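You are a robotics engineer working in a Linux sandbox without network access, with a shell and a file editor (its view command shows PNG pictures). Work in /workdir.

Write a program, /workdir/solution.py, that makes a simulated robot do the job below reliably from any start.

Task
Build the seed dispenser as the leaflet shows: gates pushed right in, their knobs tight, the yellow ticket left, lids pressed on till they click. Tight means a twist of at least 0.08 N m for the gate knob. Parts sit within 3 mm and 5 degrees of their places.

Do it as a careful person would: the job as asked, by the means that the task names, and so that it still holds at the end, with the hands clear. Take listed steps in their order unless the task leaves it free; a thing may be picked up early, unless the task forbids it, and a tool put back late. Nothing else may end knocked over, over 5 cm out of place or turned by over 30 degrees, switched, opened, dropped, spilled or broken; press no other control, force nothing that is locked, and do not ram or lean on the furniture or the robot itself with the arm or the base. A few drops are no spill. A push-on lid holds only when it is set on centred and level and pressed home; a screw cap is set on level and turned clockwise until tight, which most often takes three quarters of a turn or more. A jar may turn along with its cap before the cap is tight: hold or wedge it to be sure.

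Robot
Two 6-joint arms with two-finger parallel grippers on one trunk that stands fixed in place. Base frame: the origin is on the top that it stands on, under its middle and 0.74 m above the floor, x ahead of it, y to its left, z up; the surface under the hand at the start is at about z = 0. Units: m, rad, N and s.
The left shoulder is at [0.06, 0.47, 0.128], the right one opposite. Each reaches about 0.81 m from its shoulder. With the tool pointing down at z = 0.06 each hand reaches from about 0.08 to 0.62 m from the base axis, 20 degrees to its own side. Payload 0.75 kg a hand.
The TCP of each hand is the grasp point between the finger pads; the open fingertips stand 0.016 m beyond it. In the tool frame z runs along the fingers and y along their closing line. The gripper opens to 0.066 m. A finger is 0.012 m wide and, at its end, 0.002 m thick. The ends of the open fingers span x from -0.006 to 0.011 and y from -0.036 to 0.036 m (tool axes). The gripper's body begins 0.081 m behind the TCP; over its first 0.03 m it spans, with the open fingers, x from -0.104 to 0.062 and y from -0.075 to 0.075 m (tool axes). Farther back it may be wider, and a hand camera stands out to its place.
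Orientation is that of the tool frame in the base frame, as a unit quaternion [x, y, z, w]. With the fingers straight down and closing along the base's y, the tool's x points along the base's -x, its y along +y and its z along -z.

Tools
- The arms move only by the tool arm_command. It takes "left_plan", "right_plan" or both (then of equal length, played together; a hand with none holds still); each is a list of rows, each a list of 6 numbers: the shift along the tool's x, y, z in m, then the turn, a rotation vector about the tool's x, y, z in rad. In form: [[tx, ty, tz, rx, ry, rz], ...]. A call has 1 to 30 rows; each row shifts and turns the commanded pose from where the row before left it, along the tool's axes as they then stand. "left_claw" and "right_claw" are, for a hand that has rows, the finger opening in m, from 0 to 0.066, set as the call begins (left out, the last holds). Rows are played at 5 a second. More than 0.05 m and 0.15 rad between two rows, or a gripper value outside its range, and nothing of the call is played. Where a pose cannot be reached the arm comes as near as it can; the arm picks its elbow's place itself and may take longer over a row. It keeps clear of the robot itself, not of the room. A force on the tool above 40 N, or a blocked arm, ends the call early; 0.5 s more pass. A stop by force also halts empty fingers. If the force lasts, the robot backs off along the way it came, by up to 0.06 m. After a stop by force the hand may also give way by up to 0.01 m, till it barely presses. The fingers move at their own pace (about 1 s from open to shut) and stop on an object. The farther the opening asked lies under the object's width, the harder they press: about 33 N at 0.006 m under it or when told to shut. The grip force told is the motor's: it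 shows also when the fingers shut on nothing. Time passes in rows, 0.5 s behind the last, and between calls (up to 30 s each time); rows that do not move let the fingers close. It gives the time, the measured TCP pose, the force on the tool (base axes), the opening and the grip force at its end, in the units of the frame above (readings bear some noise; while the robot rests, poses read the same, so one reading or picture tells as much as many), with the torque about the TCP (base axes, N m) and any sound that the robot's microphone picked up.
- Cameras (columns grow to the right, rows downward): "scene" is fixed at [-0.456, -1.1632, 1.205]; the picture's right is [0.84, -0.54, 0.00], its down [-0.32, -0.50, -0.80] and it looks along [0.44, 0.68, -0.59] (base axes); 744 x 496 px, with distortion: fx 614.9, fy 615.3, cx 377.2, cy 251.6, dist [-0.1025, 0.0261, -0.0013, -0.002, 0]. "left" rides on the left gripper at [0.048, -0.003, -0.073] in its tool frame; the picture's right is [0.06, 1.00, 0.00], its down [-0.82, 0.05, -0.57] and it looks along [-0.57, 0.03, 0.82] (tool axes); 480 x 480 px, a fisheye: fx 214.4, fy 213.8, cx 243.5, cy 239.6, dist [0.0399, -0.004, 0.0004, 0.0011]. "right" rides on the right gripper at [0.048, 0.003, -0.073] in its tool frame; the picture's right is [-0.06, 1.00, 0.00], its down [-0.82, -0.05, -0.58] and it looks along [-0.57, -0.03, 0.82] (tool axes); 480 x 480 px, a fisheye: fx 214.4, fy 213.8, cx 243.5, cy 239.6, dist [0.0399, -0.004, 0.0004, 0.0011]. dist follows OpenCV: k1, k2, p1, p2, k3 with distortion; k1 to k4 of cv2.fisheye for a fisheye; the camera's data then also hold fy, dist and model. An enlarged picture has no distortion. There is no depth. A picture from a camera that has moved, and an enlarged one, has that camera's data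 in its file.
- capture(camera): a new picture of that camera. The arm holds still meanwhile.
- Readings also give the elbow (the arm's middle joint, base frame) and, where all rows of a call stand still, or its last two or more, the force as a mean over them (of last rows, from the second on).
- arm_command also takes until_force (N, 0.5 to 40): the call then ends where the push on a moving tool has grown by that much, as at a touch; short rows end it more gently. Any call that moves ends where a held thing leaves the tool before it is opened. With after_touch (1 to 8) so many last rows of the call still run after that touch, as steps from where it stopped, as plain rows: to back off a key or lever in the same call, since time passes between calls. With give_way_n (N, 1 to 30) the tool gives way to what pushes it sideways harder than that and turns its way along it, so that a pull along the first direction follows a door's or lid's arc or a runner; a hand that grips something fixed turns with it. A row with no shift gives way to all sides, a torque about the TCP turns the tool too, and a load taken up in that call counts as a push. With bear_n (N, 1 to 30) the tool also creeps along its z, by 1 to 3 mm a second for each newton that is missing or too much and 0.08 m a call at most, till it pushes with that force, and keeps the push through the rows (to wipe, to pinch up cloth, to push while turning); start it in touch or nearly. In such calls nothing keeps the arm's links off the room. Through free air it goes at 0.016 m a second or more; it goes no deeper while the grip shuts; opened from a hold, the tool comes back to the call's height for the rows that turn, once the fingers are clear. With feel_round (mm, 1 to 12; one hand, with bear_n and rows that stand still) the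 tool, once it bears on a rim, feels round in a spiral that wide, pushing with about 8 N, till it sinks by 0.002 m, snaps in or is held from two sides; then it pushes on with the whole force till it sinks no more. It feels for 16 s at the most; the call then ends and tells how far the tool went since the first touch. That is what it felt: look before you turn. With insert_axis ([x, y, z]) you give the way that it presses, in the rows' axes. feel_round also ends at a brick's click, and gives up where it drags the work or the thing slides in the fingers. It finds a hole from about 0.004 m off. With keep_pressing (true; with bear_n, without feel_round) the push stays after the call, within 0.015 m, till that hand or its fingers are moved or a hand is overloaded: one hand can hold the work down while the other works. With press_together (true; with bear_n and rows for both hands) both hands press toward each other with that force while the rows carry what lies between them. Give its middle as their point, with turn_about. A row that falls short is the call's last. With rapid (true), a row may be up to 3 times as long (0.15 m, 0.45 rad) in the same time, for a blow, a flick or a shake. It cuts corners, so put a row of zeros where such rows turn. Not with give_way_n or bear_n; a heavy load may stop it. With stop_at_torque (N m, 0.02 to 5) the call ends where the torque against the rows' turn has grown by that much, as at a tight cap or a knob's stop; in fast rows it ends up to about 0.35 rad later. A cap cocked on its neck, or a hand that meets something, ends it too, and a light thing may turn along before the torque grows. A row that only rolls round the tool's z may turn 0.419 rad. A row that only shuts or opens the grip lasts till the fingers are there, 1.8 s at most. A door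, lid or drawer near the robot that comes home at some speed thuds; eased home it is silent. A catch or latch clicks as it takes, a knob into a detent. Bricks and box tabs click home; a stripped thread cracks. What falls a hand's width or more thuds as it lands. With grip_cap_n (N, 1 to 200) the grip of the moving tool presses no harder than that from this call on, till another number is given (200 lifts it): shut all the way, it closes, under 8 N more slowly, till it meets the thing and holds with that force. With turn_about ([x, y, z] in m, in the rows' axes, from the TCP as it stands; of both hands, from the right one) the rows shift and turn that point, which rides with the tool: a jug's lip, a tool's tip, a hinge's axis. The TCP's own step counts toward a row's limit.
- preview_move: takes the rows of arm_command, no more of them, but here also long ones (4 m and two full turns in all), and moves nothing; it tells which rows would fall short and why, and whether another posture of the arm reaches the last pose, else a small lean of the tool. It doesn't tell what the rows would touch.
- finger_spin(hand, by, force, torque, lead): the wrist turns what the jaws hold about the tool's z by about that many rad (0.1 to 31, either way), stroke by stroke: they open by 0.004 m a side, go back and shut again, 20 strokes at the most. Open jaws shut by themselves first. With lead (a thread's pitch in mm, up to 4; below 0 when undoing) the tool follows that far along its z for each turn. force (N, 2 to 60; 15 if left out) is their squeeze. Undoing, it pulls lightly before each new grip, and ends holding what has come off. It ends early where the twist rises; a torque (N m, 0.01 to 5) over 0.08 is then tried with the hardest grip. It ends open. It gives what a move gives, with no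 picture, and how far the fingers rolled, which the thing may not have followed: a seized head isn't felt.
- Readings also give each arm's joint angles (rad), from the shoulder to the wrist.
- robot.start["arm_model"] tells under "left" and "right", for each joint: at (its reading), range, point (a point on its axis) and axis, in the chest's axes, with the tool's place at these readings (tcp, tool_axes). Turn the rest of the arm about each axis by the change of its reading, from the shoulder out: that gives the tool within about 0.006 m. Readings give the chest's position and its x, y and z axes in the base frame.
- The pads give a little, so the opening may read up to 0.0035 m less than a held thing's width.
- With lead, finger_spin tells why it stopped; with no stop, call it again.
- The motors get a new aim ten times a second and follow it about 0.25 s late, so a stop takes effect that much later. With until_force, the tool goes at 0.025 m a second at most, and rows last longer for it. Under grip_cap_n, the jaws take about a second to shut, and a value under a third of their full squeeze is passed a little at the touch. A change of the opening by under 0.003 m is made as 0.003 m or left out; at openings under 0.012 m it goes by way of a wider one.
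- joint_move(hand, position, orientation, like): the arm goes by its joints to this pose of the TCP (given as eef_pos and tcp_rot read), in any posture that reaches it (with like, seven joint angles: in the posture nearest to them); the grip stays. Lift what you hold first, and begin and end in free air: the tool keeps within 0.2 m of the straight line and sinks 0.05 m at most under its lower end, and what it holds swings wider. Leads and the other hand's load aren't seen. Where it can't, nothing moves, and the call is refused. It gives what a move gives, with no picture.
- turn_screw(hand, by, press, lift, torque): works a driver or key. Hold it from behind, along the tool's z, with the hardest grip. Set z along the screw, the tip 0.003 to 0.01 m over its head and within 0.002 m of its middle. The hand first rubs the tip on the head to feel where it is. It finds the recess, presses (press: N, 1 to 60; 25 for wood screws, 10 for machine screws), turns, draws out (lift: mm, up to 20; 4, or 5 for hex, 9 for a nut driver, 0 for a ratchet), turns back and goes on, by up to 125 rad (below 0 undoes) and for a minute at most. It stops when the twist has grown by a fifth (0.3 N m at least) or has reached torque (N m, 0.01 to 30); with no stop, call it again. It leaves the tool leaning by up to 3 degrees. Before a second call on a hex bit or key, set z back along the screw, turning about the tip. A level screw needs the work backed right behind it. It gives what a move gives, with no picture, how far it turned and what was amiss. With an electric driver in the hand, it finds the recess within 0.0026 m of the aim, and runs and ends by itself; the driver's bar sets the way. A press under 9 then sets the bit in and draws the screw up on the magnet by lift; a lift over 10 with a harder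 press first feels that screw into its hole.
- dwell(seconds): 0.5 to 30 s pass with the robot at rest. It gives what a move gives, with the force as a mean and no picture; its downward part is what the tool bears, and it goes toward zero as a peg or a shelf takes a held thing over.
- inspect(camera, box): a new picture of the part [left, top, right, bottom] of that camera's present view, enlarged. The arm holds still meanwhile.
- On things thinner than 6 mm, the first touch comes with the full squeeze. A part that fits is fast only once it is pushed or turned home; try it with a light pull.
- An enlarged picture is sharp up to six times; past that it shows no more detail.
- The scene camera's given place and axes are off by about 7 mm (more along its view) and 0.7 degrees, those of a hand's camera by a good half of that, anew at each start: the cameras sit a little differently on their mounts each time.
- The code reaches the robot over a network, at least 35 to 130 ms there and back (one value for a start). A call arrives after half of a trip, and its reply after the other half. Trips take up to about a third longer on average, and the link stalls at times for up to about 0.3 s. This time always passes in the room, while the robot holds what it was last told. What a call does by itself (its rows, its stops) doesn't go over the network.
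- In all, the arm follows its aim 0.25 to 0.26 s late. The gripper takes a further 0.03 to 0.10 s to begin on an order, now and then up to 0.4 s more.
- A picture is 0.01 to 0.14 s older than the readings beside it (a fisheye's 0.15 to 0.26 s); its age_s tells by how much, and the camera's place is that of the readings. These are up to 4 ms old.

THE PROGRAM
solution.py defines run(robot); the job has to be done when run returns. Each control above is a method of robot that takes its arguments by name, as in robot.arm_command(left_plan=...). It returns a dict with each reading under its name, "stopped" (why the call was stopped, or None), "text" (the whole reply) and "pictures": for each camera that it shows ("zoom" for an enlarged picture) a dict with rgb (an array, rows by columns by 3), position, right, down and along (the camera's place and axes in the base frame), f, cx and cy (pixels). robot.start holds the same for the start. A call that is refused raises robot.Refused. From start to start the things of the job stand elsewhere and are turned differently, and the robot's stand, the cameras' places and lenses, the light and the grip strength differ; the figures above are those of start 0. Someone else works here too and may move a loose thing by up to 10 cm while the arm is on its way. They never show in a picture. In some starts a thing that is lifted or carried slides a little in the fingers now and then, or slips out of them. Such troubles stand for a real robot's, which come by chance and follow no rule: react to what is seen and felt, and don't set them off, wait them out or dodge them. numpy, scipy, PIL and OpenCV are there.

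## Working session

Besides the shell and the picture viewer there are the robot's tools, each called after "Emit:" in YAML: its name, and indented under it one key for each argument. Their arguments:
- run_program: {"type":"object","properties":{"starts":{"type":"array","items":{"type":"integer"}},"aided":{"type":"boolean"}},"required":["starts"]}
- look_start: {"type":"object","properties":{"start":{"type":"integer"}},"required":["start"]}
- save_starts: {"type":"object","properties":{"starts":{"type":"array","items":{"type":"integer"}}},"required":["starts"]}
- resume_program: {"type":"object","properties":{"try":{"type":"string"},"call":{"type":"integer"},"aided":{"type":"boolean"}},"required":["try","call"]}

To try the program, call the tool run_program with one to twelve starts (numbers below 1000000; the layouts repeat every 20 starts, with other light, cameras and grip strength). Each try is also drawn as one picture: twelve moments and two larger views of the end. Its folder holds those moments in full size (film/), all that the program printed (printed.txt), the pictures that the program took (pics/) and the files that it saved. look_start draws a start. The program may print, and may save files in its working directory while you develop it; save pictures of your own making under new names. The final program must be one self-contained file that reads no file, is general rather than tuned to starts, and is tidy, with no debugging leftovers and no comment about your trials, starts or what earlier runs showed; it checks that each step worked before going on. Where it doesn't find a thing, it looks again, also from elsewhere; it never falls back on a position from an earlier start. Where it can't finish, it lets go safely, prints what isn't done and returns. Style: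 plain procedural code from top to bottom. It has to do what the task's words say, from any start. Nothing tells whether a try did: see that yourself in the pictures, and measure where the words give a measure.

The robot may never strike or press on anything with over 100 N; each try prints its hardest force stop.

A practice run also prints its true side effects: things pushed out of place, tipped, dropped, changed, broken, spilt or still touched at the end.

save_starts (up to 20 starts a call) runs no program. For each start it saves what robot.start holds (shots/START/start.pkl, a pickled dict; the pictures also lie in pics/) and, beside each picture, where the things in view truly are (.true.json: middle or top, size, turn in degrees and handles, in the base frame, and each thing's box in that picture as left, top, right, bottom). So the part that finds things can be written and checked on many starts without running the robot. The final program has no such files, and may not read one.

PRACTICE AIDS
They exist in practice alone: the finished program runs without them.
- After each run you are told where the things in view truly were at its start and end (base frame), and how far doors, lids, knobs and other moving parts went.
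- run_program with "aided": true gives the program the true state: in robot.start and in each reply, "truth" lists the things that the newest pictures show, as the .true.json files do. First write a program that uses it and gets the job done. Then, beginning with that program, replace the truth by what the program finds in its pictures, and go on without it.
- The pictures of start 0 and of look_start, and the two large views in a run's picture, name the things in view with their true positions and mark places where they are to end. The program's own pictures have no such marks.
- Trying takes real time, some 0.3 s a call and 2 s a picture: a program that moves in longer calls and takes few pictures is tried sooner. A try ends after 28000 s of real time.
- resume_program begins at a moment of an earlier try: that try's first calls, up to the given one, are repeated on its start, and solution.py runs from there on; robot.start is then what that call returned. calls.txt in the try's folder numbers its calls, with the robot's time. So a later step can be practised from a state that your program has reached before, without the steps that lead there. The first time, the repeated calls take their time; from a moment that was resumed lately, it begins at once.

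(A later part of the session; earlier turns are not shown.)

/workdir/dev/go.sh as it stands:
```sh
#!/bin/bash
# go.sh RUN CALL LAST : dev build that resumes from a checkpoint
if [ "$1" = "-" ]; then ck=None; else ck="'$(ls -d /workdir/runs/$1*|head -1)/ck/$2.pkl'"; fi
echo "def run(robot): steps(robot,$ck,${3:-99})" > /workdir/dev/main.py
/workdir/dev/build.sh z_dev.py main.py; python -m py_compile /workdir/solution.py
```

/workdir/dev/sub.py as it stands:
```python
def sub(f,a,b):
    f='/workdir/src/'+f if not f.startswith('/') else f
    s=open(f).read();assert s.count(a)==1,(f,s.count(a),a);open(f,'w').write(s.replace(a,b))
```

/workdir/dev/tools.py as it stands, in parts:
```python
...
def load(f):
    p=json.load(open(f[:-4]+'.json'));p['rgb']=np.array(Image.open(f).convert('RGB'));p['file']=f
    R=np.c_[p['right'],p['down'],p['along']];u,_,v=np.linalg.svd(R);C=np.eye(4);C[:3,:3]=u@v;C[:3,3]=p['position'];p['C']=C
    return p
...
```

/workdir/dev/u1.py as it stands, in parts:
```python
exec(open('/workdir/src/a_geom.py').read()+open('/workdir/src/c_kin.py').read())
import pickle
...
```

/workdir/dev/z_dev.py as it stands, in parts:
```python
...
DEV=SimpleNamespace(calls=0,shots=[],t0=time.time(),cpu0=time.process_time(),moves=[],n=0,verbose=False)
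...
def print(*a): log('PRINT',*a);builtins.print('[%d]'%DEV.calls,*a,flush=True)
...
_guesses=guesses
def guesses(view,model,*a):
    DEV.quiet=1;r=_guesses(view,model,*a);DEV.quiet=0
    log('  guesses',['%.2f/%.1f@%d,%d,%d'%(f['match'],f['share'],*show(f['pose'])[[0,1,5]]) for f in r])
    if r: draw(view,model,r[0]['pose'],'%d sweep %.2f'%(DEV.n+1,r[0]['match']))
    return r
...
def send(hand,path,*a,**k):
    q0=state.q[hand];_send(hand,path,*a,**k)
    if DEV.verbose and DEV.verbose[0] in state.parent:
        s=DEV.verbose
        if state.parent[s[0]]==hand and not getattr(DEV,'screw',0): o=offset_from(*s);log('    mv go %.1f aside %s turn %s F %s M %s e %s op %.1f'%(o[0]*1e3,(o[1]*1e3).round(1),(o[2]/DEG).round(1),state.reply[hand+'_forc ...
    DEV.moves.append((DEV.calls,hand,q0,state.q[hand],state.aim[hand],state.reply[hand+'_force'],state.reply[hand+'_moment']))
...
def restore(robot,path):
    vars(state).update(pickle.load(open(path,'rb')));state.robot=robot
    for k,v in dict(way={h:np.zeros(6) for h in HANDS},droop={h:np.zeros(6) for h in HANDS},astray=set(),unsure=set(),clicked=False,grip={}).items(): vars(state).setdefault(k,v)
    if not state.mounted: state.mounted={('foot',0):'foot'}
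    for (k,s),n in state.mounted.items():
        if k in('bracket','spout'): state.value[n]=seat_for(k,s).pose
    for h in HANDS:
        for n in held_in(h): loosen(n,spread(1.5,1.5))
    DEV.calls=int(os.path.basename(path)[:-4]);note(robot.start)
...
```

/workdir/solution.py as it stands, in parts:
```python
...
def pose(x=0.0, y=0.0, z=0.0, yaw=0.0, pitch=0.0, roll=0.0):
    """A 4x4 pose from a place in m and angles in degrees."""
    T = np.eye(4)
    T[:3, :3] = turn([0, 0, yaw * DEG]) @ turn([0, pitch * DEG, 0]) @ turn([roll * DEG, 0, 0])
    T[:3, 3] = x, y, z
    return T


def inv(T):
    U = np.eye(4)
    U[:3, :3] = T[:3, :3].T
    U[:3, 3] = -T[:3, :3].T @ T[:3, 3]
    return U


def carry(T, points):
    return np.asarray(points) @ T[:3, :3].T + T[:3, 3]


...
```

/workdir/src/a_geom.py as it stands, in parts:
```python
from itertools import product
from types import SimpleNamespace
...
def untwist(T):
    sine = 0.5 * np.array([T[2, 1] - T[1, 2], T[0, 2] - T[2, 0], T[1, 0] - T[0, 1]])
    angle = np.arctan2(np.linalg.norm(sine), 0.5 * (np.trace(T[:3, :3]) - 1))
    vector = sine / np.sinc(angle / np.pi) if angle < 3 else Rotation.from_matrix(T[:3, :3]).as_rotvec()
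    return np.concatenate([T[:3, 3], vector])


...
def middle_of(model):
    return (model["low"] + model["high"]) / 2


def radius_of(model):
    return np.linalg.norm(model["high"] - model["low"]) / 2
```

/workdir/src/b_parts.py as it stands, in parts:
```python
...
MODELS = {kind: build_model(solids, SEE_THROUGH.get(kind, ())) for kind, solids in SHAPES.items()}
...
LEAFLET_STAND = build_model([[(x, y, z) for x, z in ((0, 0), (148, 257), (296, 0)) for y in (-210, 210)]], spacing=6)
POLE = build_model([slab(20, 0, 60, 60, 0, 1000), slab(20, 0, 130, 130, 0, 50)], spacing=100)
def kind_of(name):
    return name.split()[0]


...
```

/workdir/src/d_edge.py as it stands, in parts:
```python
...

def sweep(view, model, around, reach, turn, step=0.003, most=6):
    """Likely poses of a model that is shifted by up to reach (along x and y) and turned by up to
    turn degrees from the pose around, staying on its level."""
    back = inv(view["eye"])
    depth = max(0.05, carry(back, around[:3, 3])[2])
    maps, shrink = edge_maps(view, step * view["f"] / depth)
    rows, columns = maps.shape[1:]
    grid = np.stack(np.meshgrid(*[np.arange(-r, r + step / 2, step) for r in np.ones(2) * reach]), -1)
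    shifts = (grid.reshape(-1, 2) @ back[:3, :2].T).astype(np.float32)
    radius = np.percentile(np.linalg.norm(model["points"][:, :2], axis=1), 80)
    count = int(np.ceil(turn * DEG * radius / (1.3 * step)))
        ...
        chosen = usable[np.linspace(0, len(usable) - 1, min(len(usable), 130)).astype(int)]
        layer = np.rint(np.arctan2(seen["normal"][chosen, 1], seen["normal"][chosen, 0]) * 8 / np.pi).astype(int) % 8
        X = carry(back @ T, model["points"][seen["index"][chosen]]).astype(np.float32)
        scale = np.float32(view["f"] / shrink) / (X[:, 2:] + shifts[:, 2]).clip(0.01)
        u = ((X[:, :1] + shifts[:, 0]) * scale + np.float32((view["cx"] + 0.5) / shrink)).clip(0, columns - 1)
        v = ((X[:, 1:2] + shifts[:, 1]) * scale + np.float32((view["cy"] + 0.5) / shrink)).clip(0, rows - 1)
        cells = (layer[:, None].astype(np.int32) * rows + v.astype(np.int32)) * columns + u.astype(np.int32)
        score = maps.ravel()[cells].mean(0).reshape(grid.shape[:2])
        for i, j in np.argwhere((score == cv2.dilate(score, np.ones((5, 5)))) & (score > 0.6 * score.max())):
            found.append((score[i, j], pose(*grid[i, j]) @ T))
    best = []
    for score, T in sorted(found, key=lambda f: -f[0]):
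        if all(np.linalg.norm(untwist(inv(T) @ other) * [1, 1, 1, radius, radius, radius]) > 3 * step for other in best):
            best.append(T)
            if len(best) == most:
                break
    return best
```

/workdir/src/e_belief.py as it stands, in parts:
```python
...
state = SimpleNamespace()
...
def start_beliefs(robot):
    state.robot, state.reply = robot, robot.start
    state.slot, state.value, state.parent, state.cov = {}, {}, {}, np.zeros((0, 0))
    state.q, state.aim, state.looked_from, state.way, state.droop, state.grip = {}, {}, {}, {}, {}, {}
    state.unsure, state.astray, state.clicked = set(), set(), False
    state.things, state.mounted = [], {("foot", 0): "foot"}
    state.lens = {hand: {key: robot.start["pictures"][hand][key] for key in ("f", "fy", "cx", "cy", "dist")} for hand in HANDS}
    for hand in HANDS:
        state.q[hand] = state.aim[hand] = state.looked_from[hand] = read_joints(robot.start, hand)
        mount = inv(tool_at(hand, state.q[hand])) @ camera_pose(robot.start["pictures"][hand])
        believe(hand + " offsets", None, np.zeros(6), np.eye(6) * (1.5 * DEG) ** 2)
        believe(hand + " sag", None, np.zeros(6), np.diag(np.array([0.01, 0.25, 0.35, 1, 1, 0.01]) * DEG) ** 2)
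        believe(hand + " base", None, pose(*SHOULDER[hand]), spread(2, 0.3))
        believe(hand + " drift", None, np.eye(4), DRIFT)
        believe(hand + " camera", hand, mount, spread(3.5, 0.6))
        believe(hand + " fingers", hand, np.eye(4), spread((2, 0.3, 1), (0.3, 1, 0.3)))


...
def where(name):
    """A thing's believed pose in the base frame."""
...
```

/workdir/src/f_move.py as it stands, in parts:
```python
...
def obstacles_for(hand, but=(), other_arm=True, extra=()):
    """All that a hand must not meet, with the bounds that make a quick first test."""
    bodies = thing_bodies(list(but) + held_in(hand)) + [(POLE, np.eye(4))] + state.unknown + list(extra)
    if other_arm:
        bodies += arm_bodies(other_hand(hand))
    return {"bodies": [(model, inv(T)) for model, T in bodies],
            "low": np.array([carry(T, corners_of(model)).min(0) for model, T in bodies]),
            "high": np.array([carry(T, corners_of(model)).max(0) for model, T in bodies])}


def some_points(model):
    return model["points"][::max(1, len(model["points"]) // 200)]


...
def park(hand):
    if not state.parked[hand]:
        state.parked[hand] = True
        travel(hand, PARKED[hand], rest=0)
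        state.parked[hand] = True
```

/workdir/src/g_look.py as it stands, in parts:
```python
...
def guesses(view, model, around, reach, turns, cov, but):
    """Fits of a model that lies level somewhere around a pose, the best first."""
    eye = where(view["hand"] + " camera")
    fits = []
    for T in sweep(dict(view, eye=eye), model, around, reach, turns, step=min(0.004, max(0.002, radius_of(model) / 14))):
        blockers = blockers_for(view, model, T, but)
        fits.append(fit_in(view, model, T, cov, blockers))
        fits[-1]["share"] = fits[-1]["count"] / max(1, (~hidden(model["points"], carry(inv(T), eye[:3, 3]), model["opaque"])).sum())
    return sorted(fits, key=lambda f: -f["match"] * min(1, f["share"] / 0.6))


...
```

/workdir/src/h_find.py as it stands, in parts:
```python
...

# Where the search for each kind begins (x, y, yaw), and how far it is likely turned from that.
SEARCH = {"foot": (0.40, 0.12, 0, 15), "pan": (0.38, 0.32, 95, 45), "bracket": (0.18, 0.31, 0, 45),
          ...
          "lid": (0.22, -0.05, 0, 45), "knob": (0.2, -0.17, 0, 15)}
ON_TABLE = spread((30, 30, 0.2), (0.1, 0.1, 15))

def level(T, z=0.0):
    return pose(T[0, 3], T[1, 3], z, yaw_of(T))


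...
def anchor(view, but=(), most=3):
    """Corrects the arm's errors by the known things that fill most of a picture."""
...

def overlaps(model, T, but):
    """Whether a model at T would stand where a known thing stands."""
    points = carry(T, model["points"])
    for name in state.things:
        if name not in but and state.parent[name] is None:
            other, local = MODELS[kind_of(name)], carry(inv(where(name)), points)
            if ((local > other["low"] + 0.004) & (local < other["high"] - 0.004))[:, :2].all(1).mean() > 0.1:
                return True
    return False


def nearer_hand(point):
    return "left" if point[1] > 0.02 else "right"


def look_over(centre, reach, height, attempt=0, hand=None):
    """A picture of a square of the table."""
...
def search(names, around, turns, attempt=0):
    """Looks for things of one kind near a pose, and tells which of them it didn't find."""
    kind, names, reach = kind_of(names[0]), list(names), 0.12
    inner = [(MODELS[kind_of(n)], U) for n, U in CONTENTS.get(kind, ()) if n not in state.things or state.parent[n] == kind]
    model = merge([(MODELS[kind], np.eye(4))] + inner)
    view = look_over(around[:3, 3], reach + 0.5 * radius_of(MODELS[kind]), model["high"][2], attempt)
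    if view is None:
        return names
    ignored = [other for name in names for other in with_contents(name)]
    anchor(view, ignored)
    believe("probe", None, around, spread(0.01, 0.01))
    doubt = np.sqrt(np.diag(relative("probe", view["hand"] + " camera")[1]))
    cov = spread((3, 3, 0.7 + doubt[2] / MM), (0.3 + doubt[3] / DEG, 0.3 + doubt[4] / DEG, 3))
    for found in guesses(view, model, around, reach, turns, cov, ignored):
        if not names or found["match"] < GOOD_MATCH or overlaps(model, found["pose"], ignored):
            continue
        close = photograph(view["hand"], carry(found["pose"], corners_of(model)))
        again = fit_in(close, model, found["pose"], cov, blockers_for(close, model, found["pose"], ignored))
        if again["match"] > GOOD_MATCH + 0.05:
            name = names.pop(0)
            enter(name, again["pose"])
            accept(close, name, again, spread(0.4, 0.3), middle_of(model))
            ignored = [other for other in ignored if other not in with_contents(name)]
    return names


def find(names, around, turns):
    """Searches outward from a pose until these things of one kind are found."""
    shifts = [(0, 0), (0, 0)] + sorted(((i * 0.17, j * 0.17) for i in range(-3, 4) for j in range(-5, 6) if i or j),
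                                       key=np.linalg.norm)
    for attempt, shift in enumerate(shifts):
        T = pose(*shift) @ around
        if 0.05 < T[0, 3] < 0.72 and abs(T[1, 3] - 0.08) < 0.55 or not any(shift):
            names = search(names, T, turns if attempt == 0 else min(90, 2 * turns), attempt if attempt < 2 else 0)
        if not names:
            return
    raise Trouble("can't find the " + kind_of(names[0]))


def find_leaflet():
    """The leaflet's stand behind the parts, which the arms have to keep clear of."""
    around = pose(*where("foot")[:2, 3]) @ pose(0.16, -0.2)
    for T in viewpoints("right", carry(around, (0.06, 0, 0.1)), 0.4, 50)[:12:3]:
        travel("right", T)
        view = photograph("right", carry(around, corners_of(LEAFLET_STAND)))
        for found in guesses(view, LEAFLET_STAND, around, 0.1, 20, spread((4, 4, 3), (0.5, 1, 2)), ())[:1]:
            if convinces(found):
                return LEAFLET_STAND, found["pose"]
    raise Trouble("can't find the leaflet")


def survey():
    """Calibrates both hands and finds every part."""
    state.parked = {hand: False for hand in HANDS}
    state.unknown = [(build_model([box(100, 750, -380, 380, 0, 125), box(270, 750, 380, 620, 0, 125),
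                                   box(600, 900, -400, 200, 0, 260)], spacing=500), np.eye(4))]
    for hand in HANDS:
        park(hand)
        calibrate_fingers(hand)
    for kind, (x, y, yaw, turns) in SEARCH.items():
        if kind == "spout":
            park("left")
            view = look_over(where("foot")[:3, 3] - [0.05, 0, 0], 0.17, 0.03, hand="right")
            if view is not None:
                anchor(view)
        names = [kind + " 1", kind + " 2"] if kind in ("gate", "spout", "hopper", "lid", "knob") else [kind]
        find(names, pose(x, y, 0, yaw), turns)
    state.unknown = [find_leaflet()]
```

View /tmp/a.png

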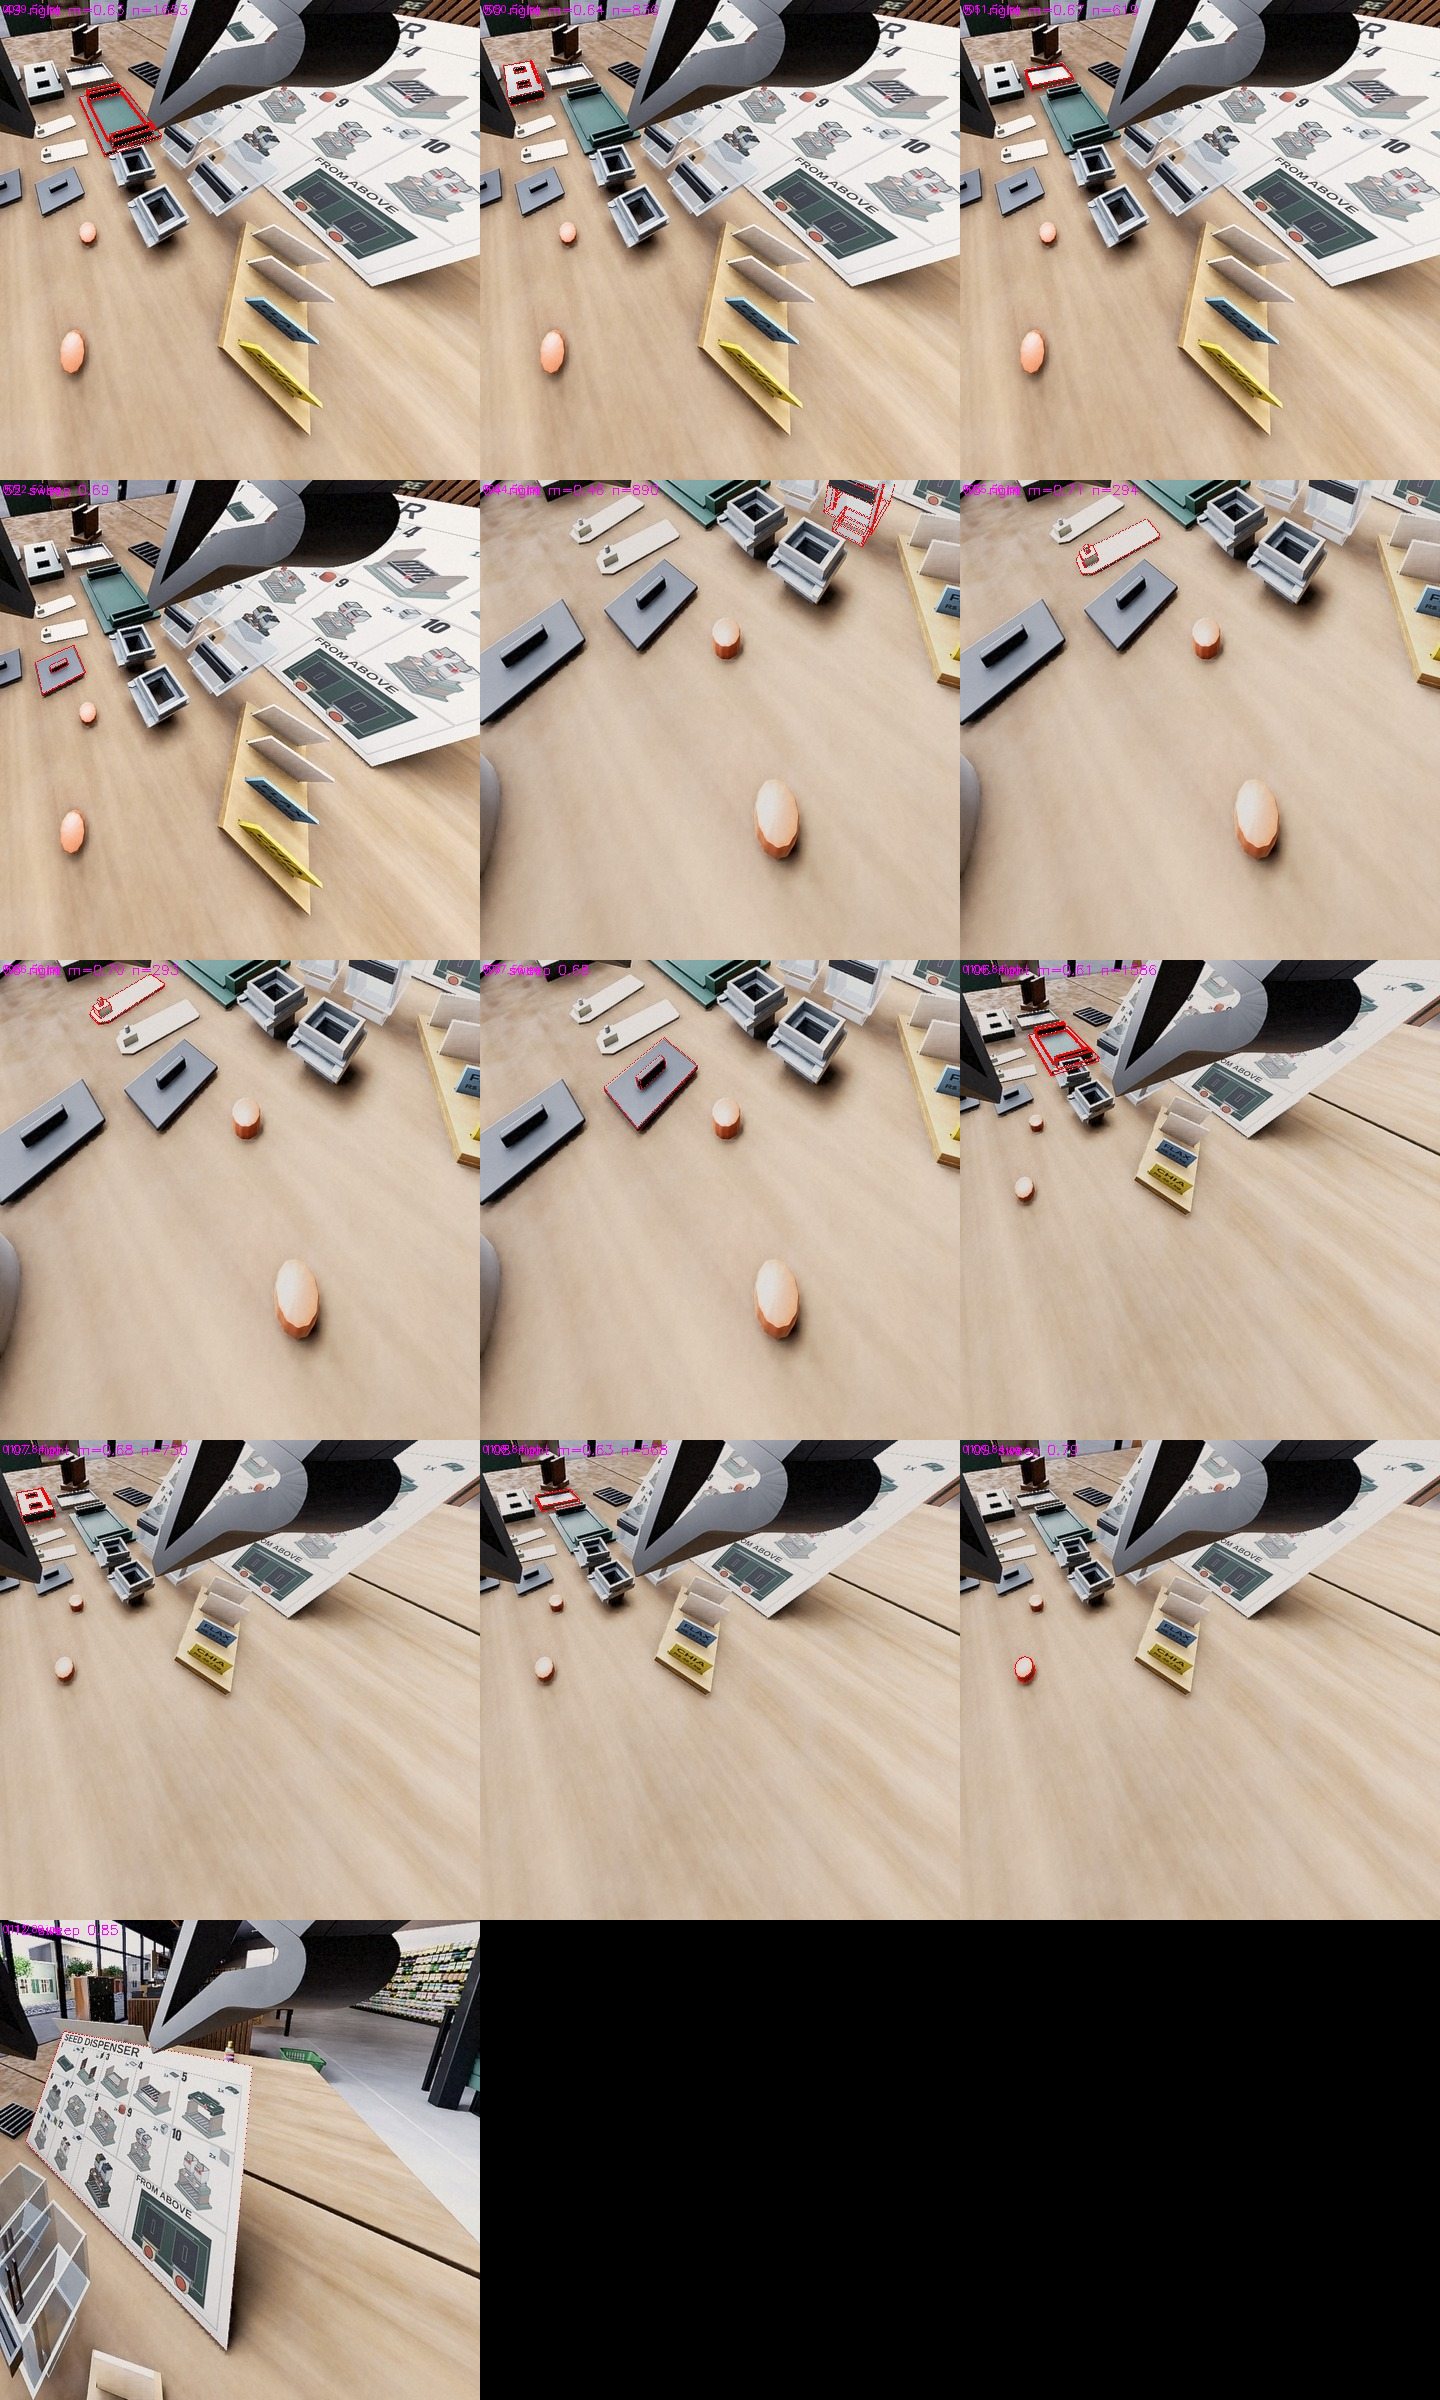

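```bash
cd /workdir; python - <<'E'
import sys,pickle,glob;sys.path.insert(0,'/workdir')
import numpy as np, json
import solution as S
for f in sorted(glob.glob('runs/029*/ck/*.pkl'))+glob.glob('runs/025*/ck/775.pkl'):
    st=pickle.load(open(f,'rb'))
    if len(st['mounted'])>1 and '025' not in f or st['parent']['panel 1']!='block' and '025' not in f or st['parent']['panel 2']!='block' and '025' not in f: continue
    F=st['value']['foot'];print(f,[(n,(S.inv(F)@st['value'][n])[:2,3].round(2).tolist()) for n in st['things'] if n[:3] in('lid','kno')])
import collections
d=collections.defaultdict(list)
for i in range(20):
    tr=json.load(open('shots/%d/pics/000_scene.true.json'%i))['things']
    f=[t for t in tr if t['name']=='dispenser foot'][0]
    F=S.pose(*f['centre'][:2],0,0)
    for t in tr: d[t['name']].append(np.r_[S.carry(S.inv(F),t['centre'])[:2],(t['yaw']+90+180)%360-180])
for k,v in d.items(): v=np.array(v);print(k,len(v),((v.min(0)+v.max(0))/2).round(2),((v.max(0)-v.min(0))/2).round(2))
E
```

```text
runs/029_start11/ck/88.pkl [('lid 1', [-0.17, -0.13]), ('lid 2', [0.22, -0.36]), ('knob 1', [-0.19, -0.31]), ('knob 2', [-0.14, -0.22])]
runs/029_start2/ck/61.pkl [('lid 1', [-0.19, -0.13]), ('lid 2', [-0.22, -0.23]), ('knob 1', [-0.19, -0.33]), ('knob 2', [-0.14, -0.35])]
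runs/029_start3/ck/61.pkl [('lid 1', [-0.16, -0.21]), ('lid 2', [-0.2, -0.1]), ('knob 1', [-0.3, -0.15]), ('knob 2', [-0.3, -0.15])]
runs/029_start6/ck/61.pkl [('lid 1', [-0.21, -0.22]), ('lid 2', [-0.15, -0.12]), ('knob 1', [-0.13, -0.23]), ('knob 2', [-0.15, -0.32])]
runs/025_start1/ck/775.pkl [('lid 1', [-0.21, -0.22]), ('lid 2', [-0.2, -0.1]), ('knob 1', [-0.46, -0.09]), ('knob 2', [-0.46, -0.09])]
dispenser foot 20 [0.  0.  0.5] [0.  0.  4.5]
bin bracket 20 [-0.22  0.16  0.  ] [ 0.07  0.08 33.  ]
spill pan 20 [-0.02  0.2  98.  ] [ 0.03  0.03 20.  ]
spill grid 20 [ 0.18  0.15 -1.5 ] [ 0.06  0.05 25.5 ]
side panel 40 [0.06 0.32 3.  ] [ 0.09  0.06 34.  ]
spout housing 40 [-0.05 -0.22 -3.  ] [ 0.03  0.07 20.  ]
slide gate 40 [-0.18  0.    2.  ] [ 0.04  0.06 28.  ]
seed hopper 40 [ 0.06 -0.22  0.  ] [ 0.04  0.07 18.  ]
hopper pane 39 [ 0.06 -0.36  1.  ] [ 0.08  0.03 24.  ]
chia price ticket 20 [-0.04 -0.37  1.  ] [ 0.06  0.04 24.  ]
flax price ticket 20 [ 0.   -0.37  1.  ] [ 0.06  0.03 24.  ]
gate knob 1 [ -0.19  -0.33 -23.  ] [0. 0. 0.]
```

```bash
cd /workdir; python - <<'E'
import sys;sys.path.insert(0,'dev')
from sub import sub
s=open('src/h_find.py').read()
a=s.index('# Where the search for each kind');b=s.index('ON_TABLE')
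s=s[:a]+'''# Where the search for each kind begins, counted from the foot (x, y, yaw), and how far it is likely turned from that.
SEARCH = {"pan": (-0.02, 0.2, 95, 45), "bracket": (-0.22, 0.16, 0, 45), "grid": (0.18, 0.15, 0, 45),
          "block": (0.06, 0.32, 0, 45), "gate": (-0.18, 0, 0, 45), "spout": (-0.05, -0.22, 0, 40),
          "hopper": (0.06, -0.22, 0, 35), "rack": (0.02, -0.36, 0, 40), "lid": (-0.2, -0.15, 0, 45),
          "knob": (-0.2, -0.25, 0, 15)}
'''+s[b:]
a=s.index('def overlaps');b=s.index('def nearer_hand')
s=s[:a]+s[b:]
s=s.replace(''' or overlaps(model, found["pose"], ignored):''',''' or overlaps(model, found["pose"], ignored):''')
s=s.replace('''    shifts = [(0, 0), (0, 0)] + sorted(((i * 0.17, j * 0.17) for i in range(-3, 4) for j in range(-5, 6) if i or j),
                                       key=np.linalg.norm)''','''    shifts = [(0, 0)] + sorted(product(np.arange(-4, 5) * 0.13, np.arange(-7, 8) * 0.13), key=np.linalg.norm)''')
s=s.replace("if 0.05 < T[0, 3] < 0.72 and","if 0.02 < T[0, 3] < 0.72 and")
a=s.index('    for kind, (x, y, yaw, turns) in SEARCH')
s=s[:a]+'''    find(["foot"], pose(0.4, 0.12), 15)
    for kind, (x, y, yaw, turns) in SEARCH.items():
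        if kind == "spout":
            park("left")
            view = look_over(where("foot")[:3, 3] - [0.05, 0, 0], 0.17, 0.03, hand="right")
            if view is not None:
                anchor(view)
            find_leaflet()
        names = [kind + " 1", kind + " 2"] if kind in ("gate", "spout", "hopper", "lid", "knob") else [kind]
        find(names, pose(*where("foot")[:2, 3]) @ pose(x, y, 0, yaw), turns)
    state.unknown = []


'''
s=s.replace('''                return LEAFLET_STAND, found["pose"]''','''                return state.furniture.append((LEAFLET_STAND, found["pose"]))''')
open('src/h_find.py','w').write(s)
sub('f_move.py','[(POLE, np.eye(4))] + state.unknown','state.furniture + state.unknown')
sub('e_belief.py','    state.things, state.mounted = [], {("foot", 0): "foot"}','    state.things, state.mounted, state.furniture = [], {("foot", 0): "foot"}, [(POLE, np.eye(4))]')
sub('/workdir/dev/z_dev.py',"astray=set(),","furniture=[(POLE,np.eye(4))],astray=set(),")
sub('g_look.py','def guesses(','''def overlaps(model, T, but):
    """Whether a model at T would stand where a known thing stands."""
    standing = [name for name in state.things if name not in but and state.parent[name] is None]
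    points = carry(T, (middle_of(model) + some_points(model) * 3) / 4)
    for other, U in state.furniture + [(MODELS[kind_of(name)], where(name)) for name in standing]:
        local = carry(inv(U), points)
        if ((local > other["low"] - [0, 0, 0.1]) & (local < other["high"] + [0, 0, 0.1])).all(1).mean() > 0.1:
            return True
    return False


def guesses(''')
sub('g_look.py','''    for T in sweep(dict(view, eye=eye), model, around, reach, turns, step=min(0.004, max(0.002, radius_of(model) / 14))):
''','''    likely = sweep(dict(view, eye=eye), model, around, reach, turns, step=min(0.004, max(0.002, radius_of(model) / 14)))
    for T in islice((T for T in likely if not overlaps(model, T, but)), 6):
''')
sub('a_geom.py','import product','import islice, product')
sub('d_edge.py','''def sweep(view, model, around, reach, turn, step=0.003, most=6):
    """Likely poses of a model that is shifted by up to reach (along x and y) and turned by up to
    turn degrees from the pose around, staying on its level."""''','''def sweep(view, model, around, reach, turn, step):
    """Yields likely poses of a model, the best first, that is shifted by up to reach (along x and y) and
    turned by up to turn degrees from the pose around, staying on its level."""''')
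sub('d_edge.py','''    for score, T in sorted(found, key=lambda f: -f[0]):
        if all(np.linalg.norm(untwist(inv(T) @ other) * [1, 1, 1, radius, radius, radius]) > 3 * step for other in best):
            best.append(T)
            if len(best) == most:
                break
    return best
''','''    for score, T in sorted(found, key=lambda f: -f[0])[:600]:
        if all(np.linalg.norm(untwist(inv(T) @ other) * [1, 1, 1, radius, radius, radius]) > 3 * step for other in best):
            best.append(T)
            yield T
''')
sub('d_edge.py','score > 0.6 * score.max()','score > 0.4 * score.max()')
sub('/workdir/dev/z_dev.py',"if DEV.verbose and","if DEV.verbose and hand=='left' and")
E
dev/go.sh - 0 99
```

```text
(no output)
```

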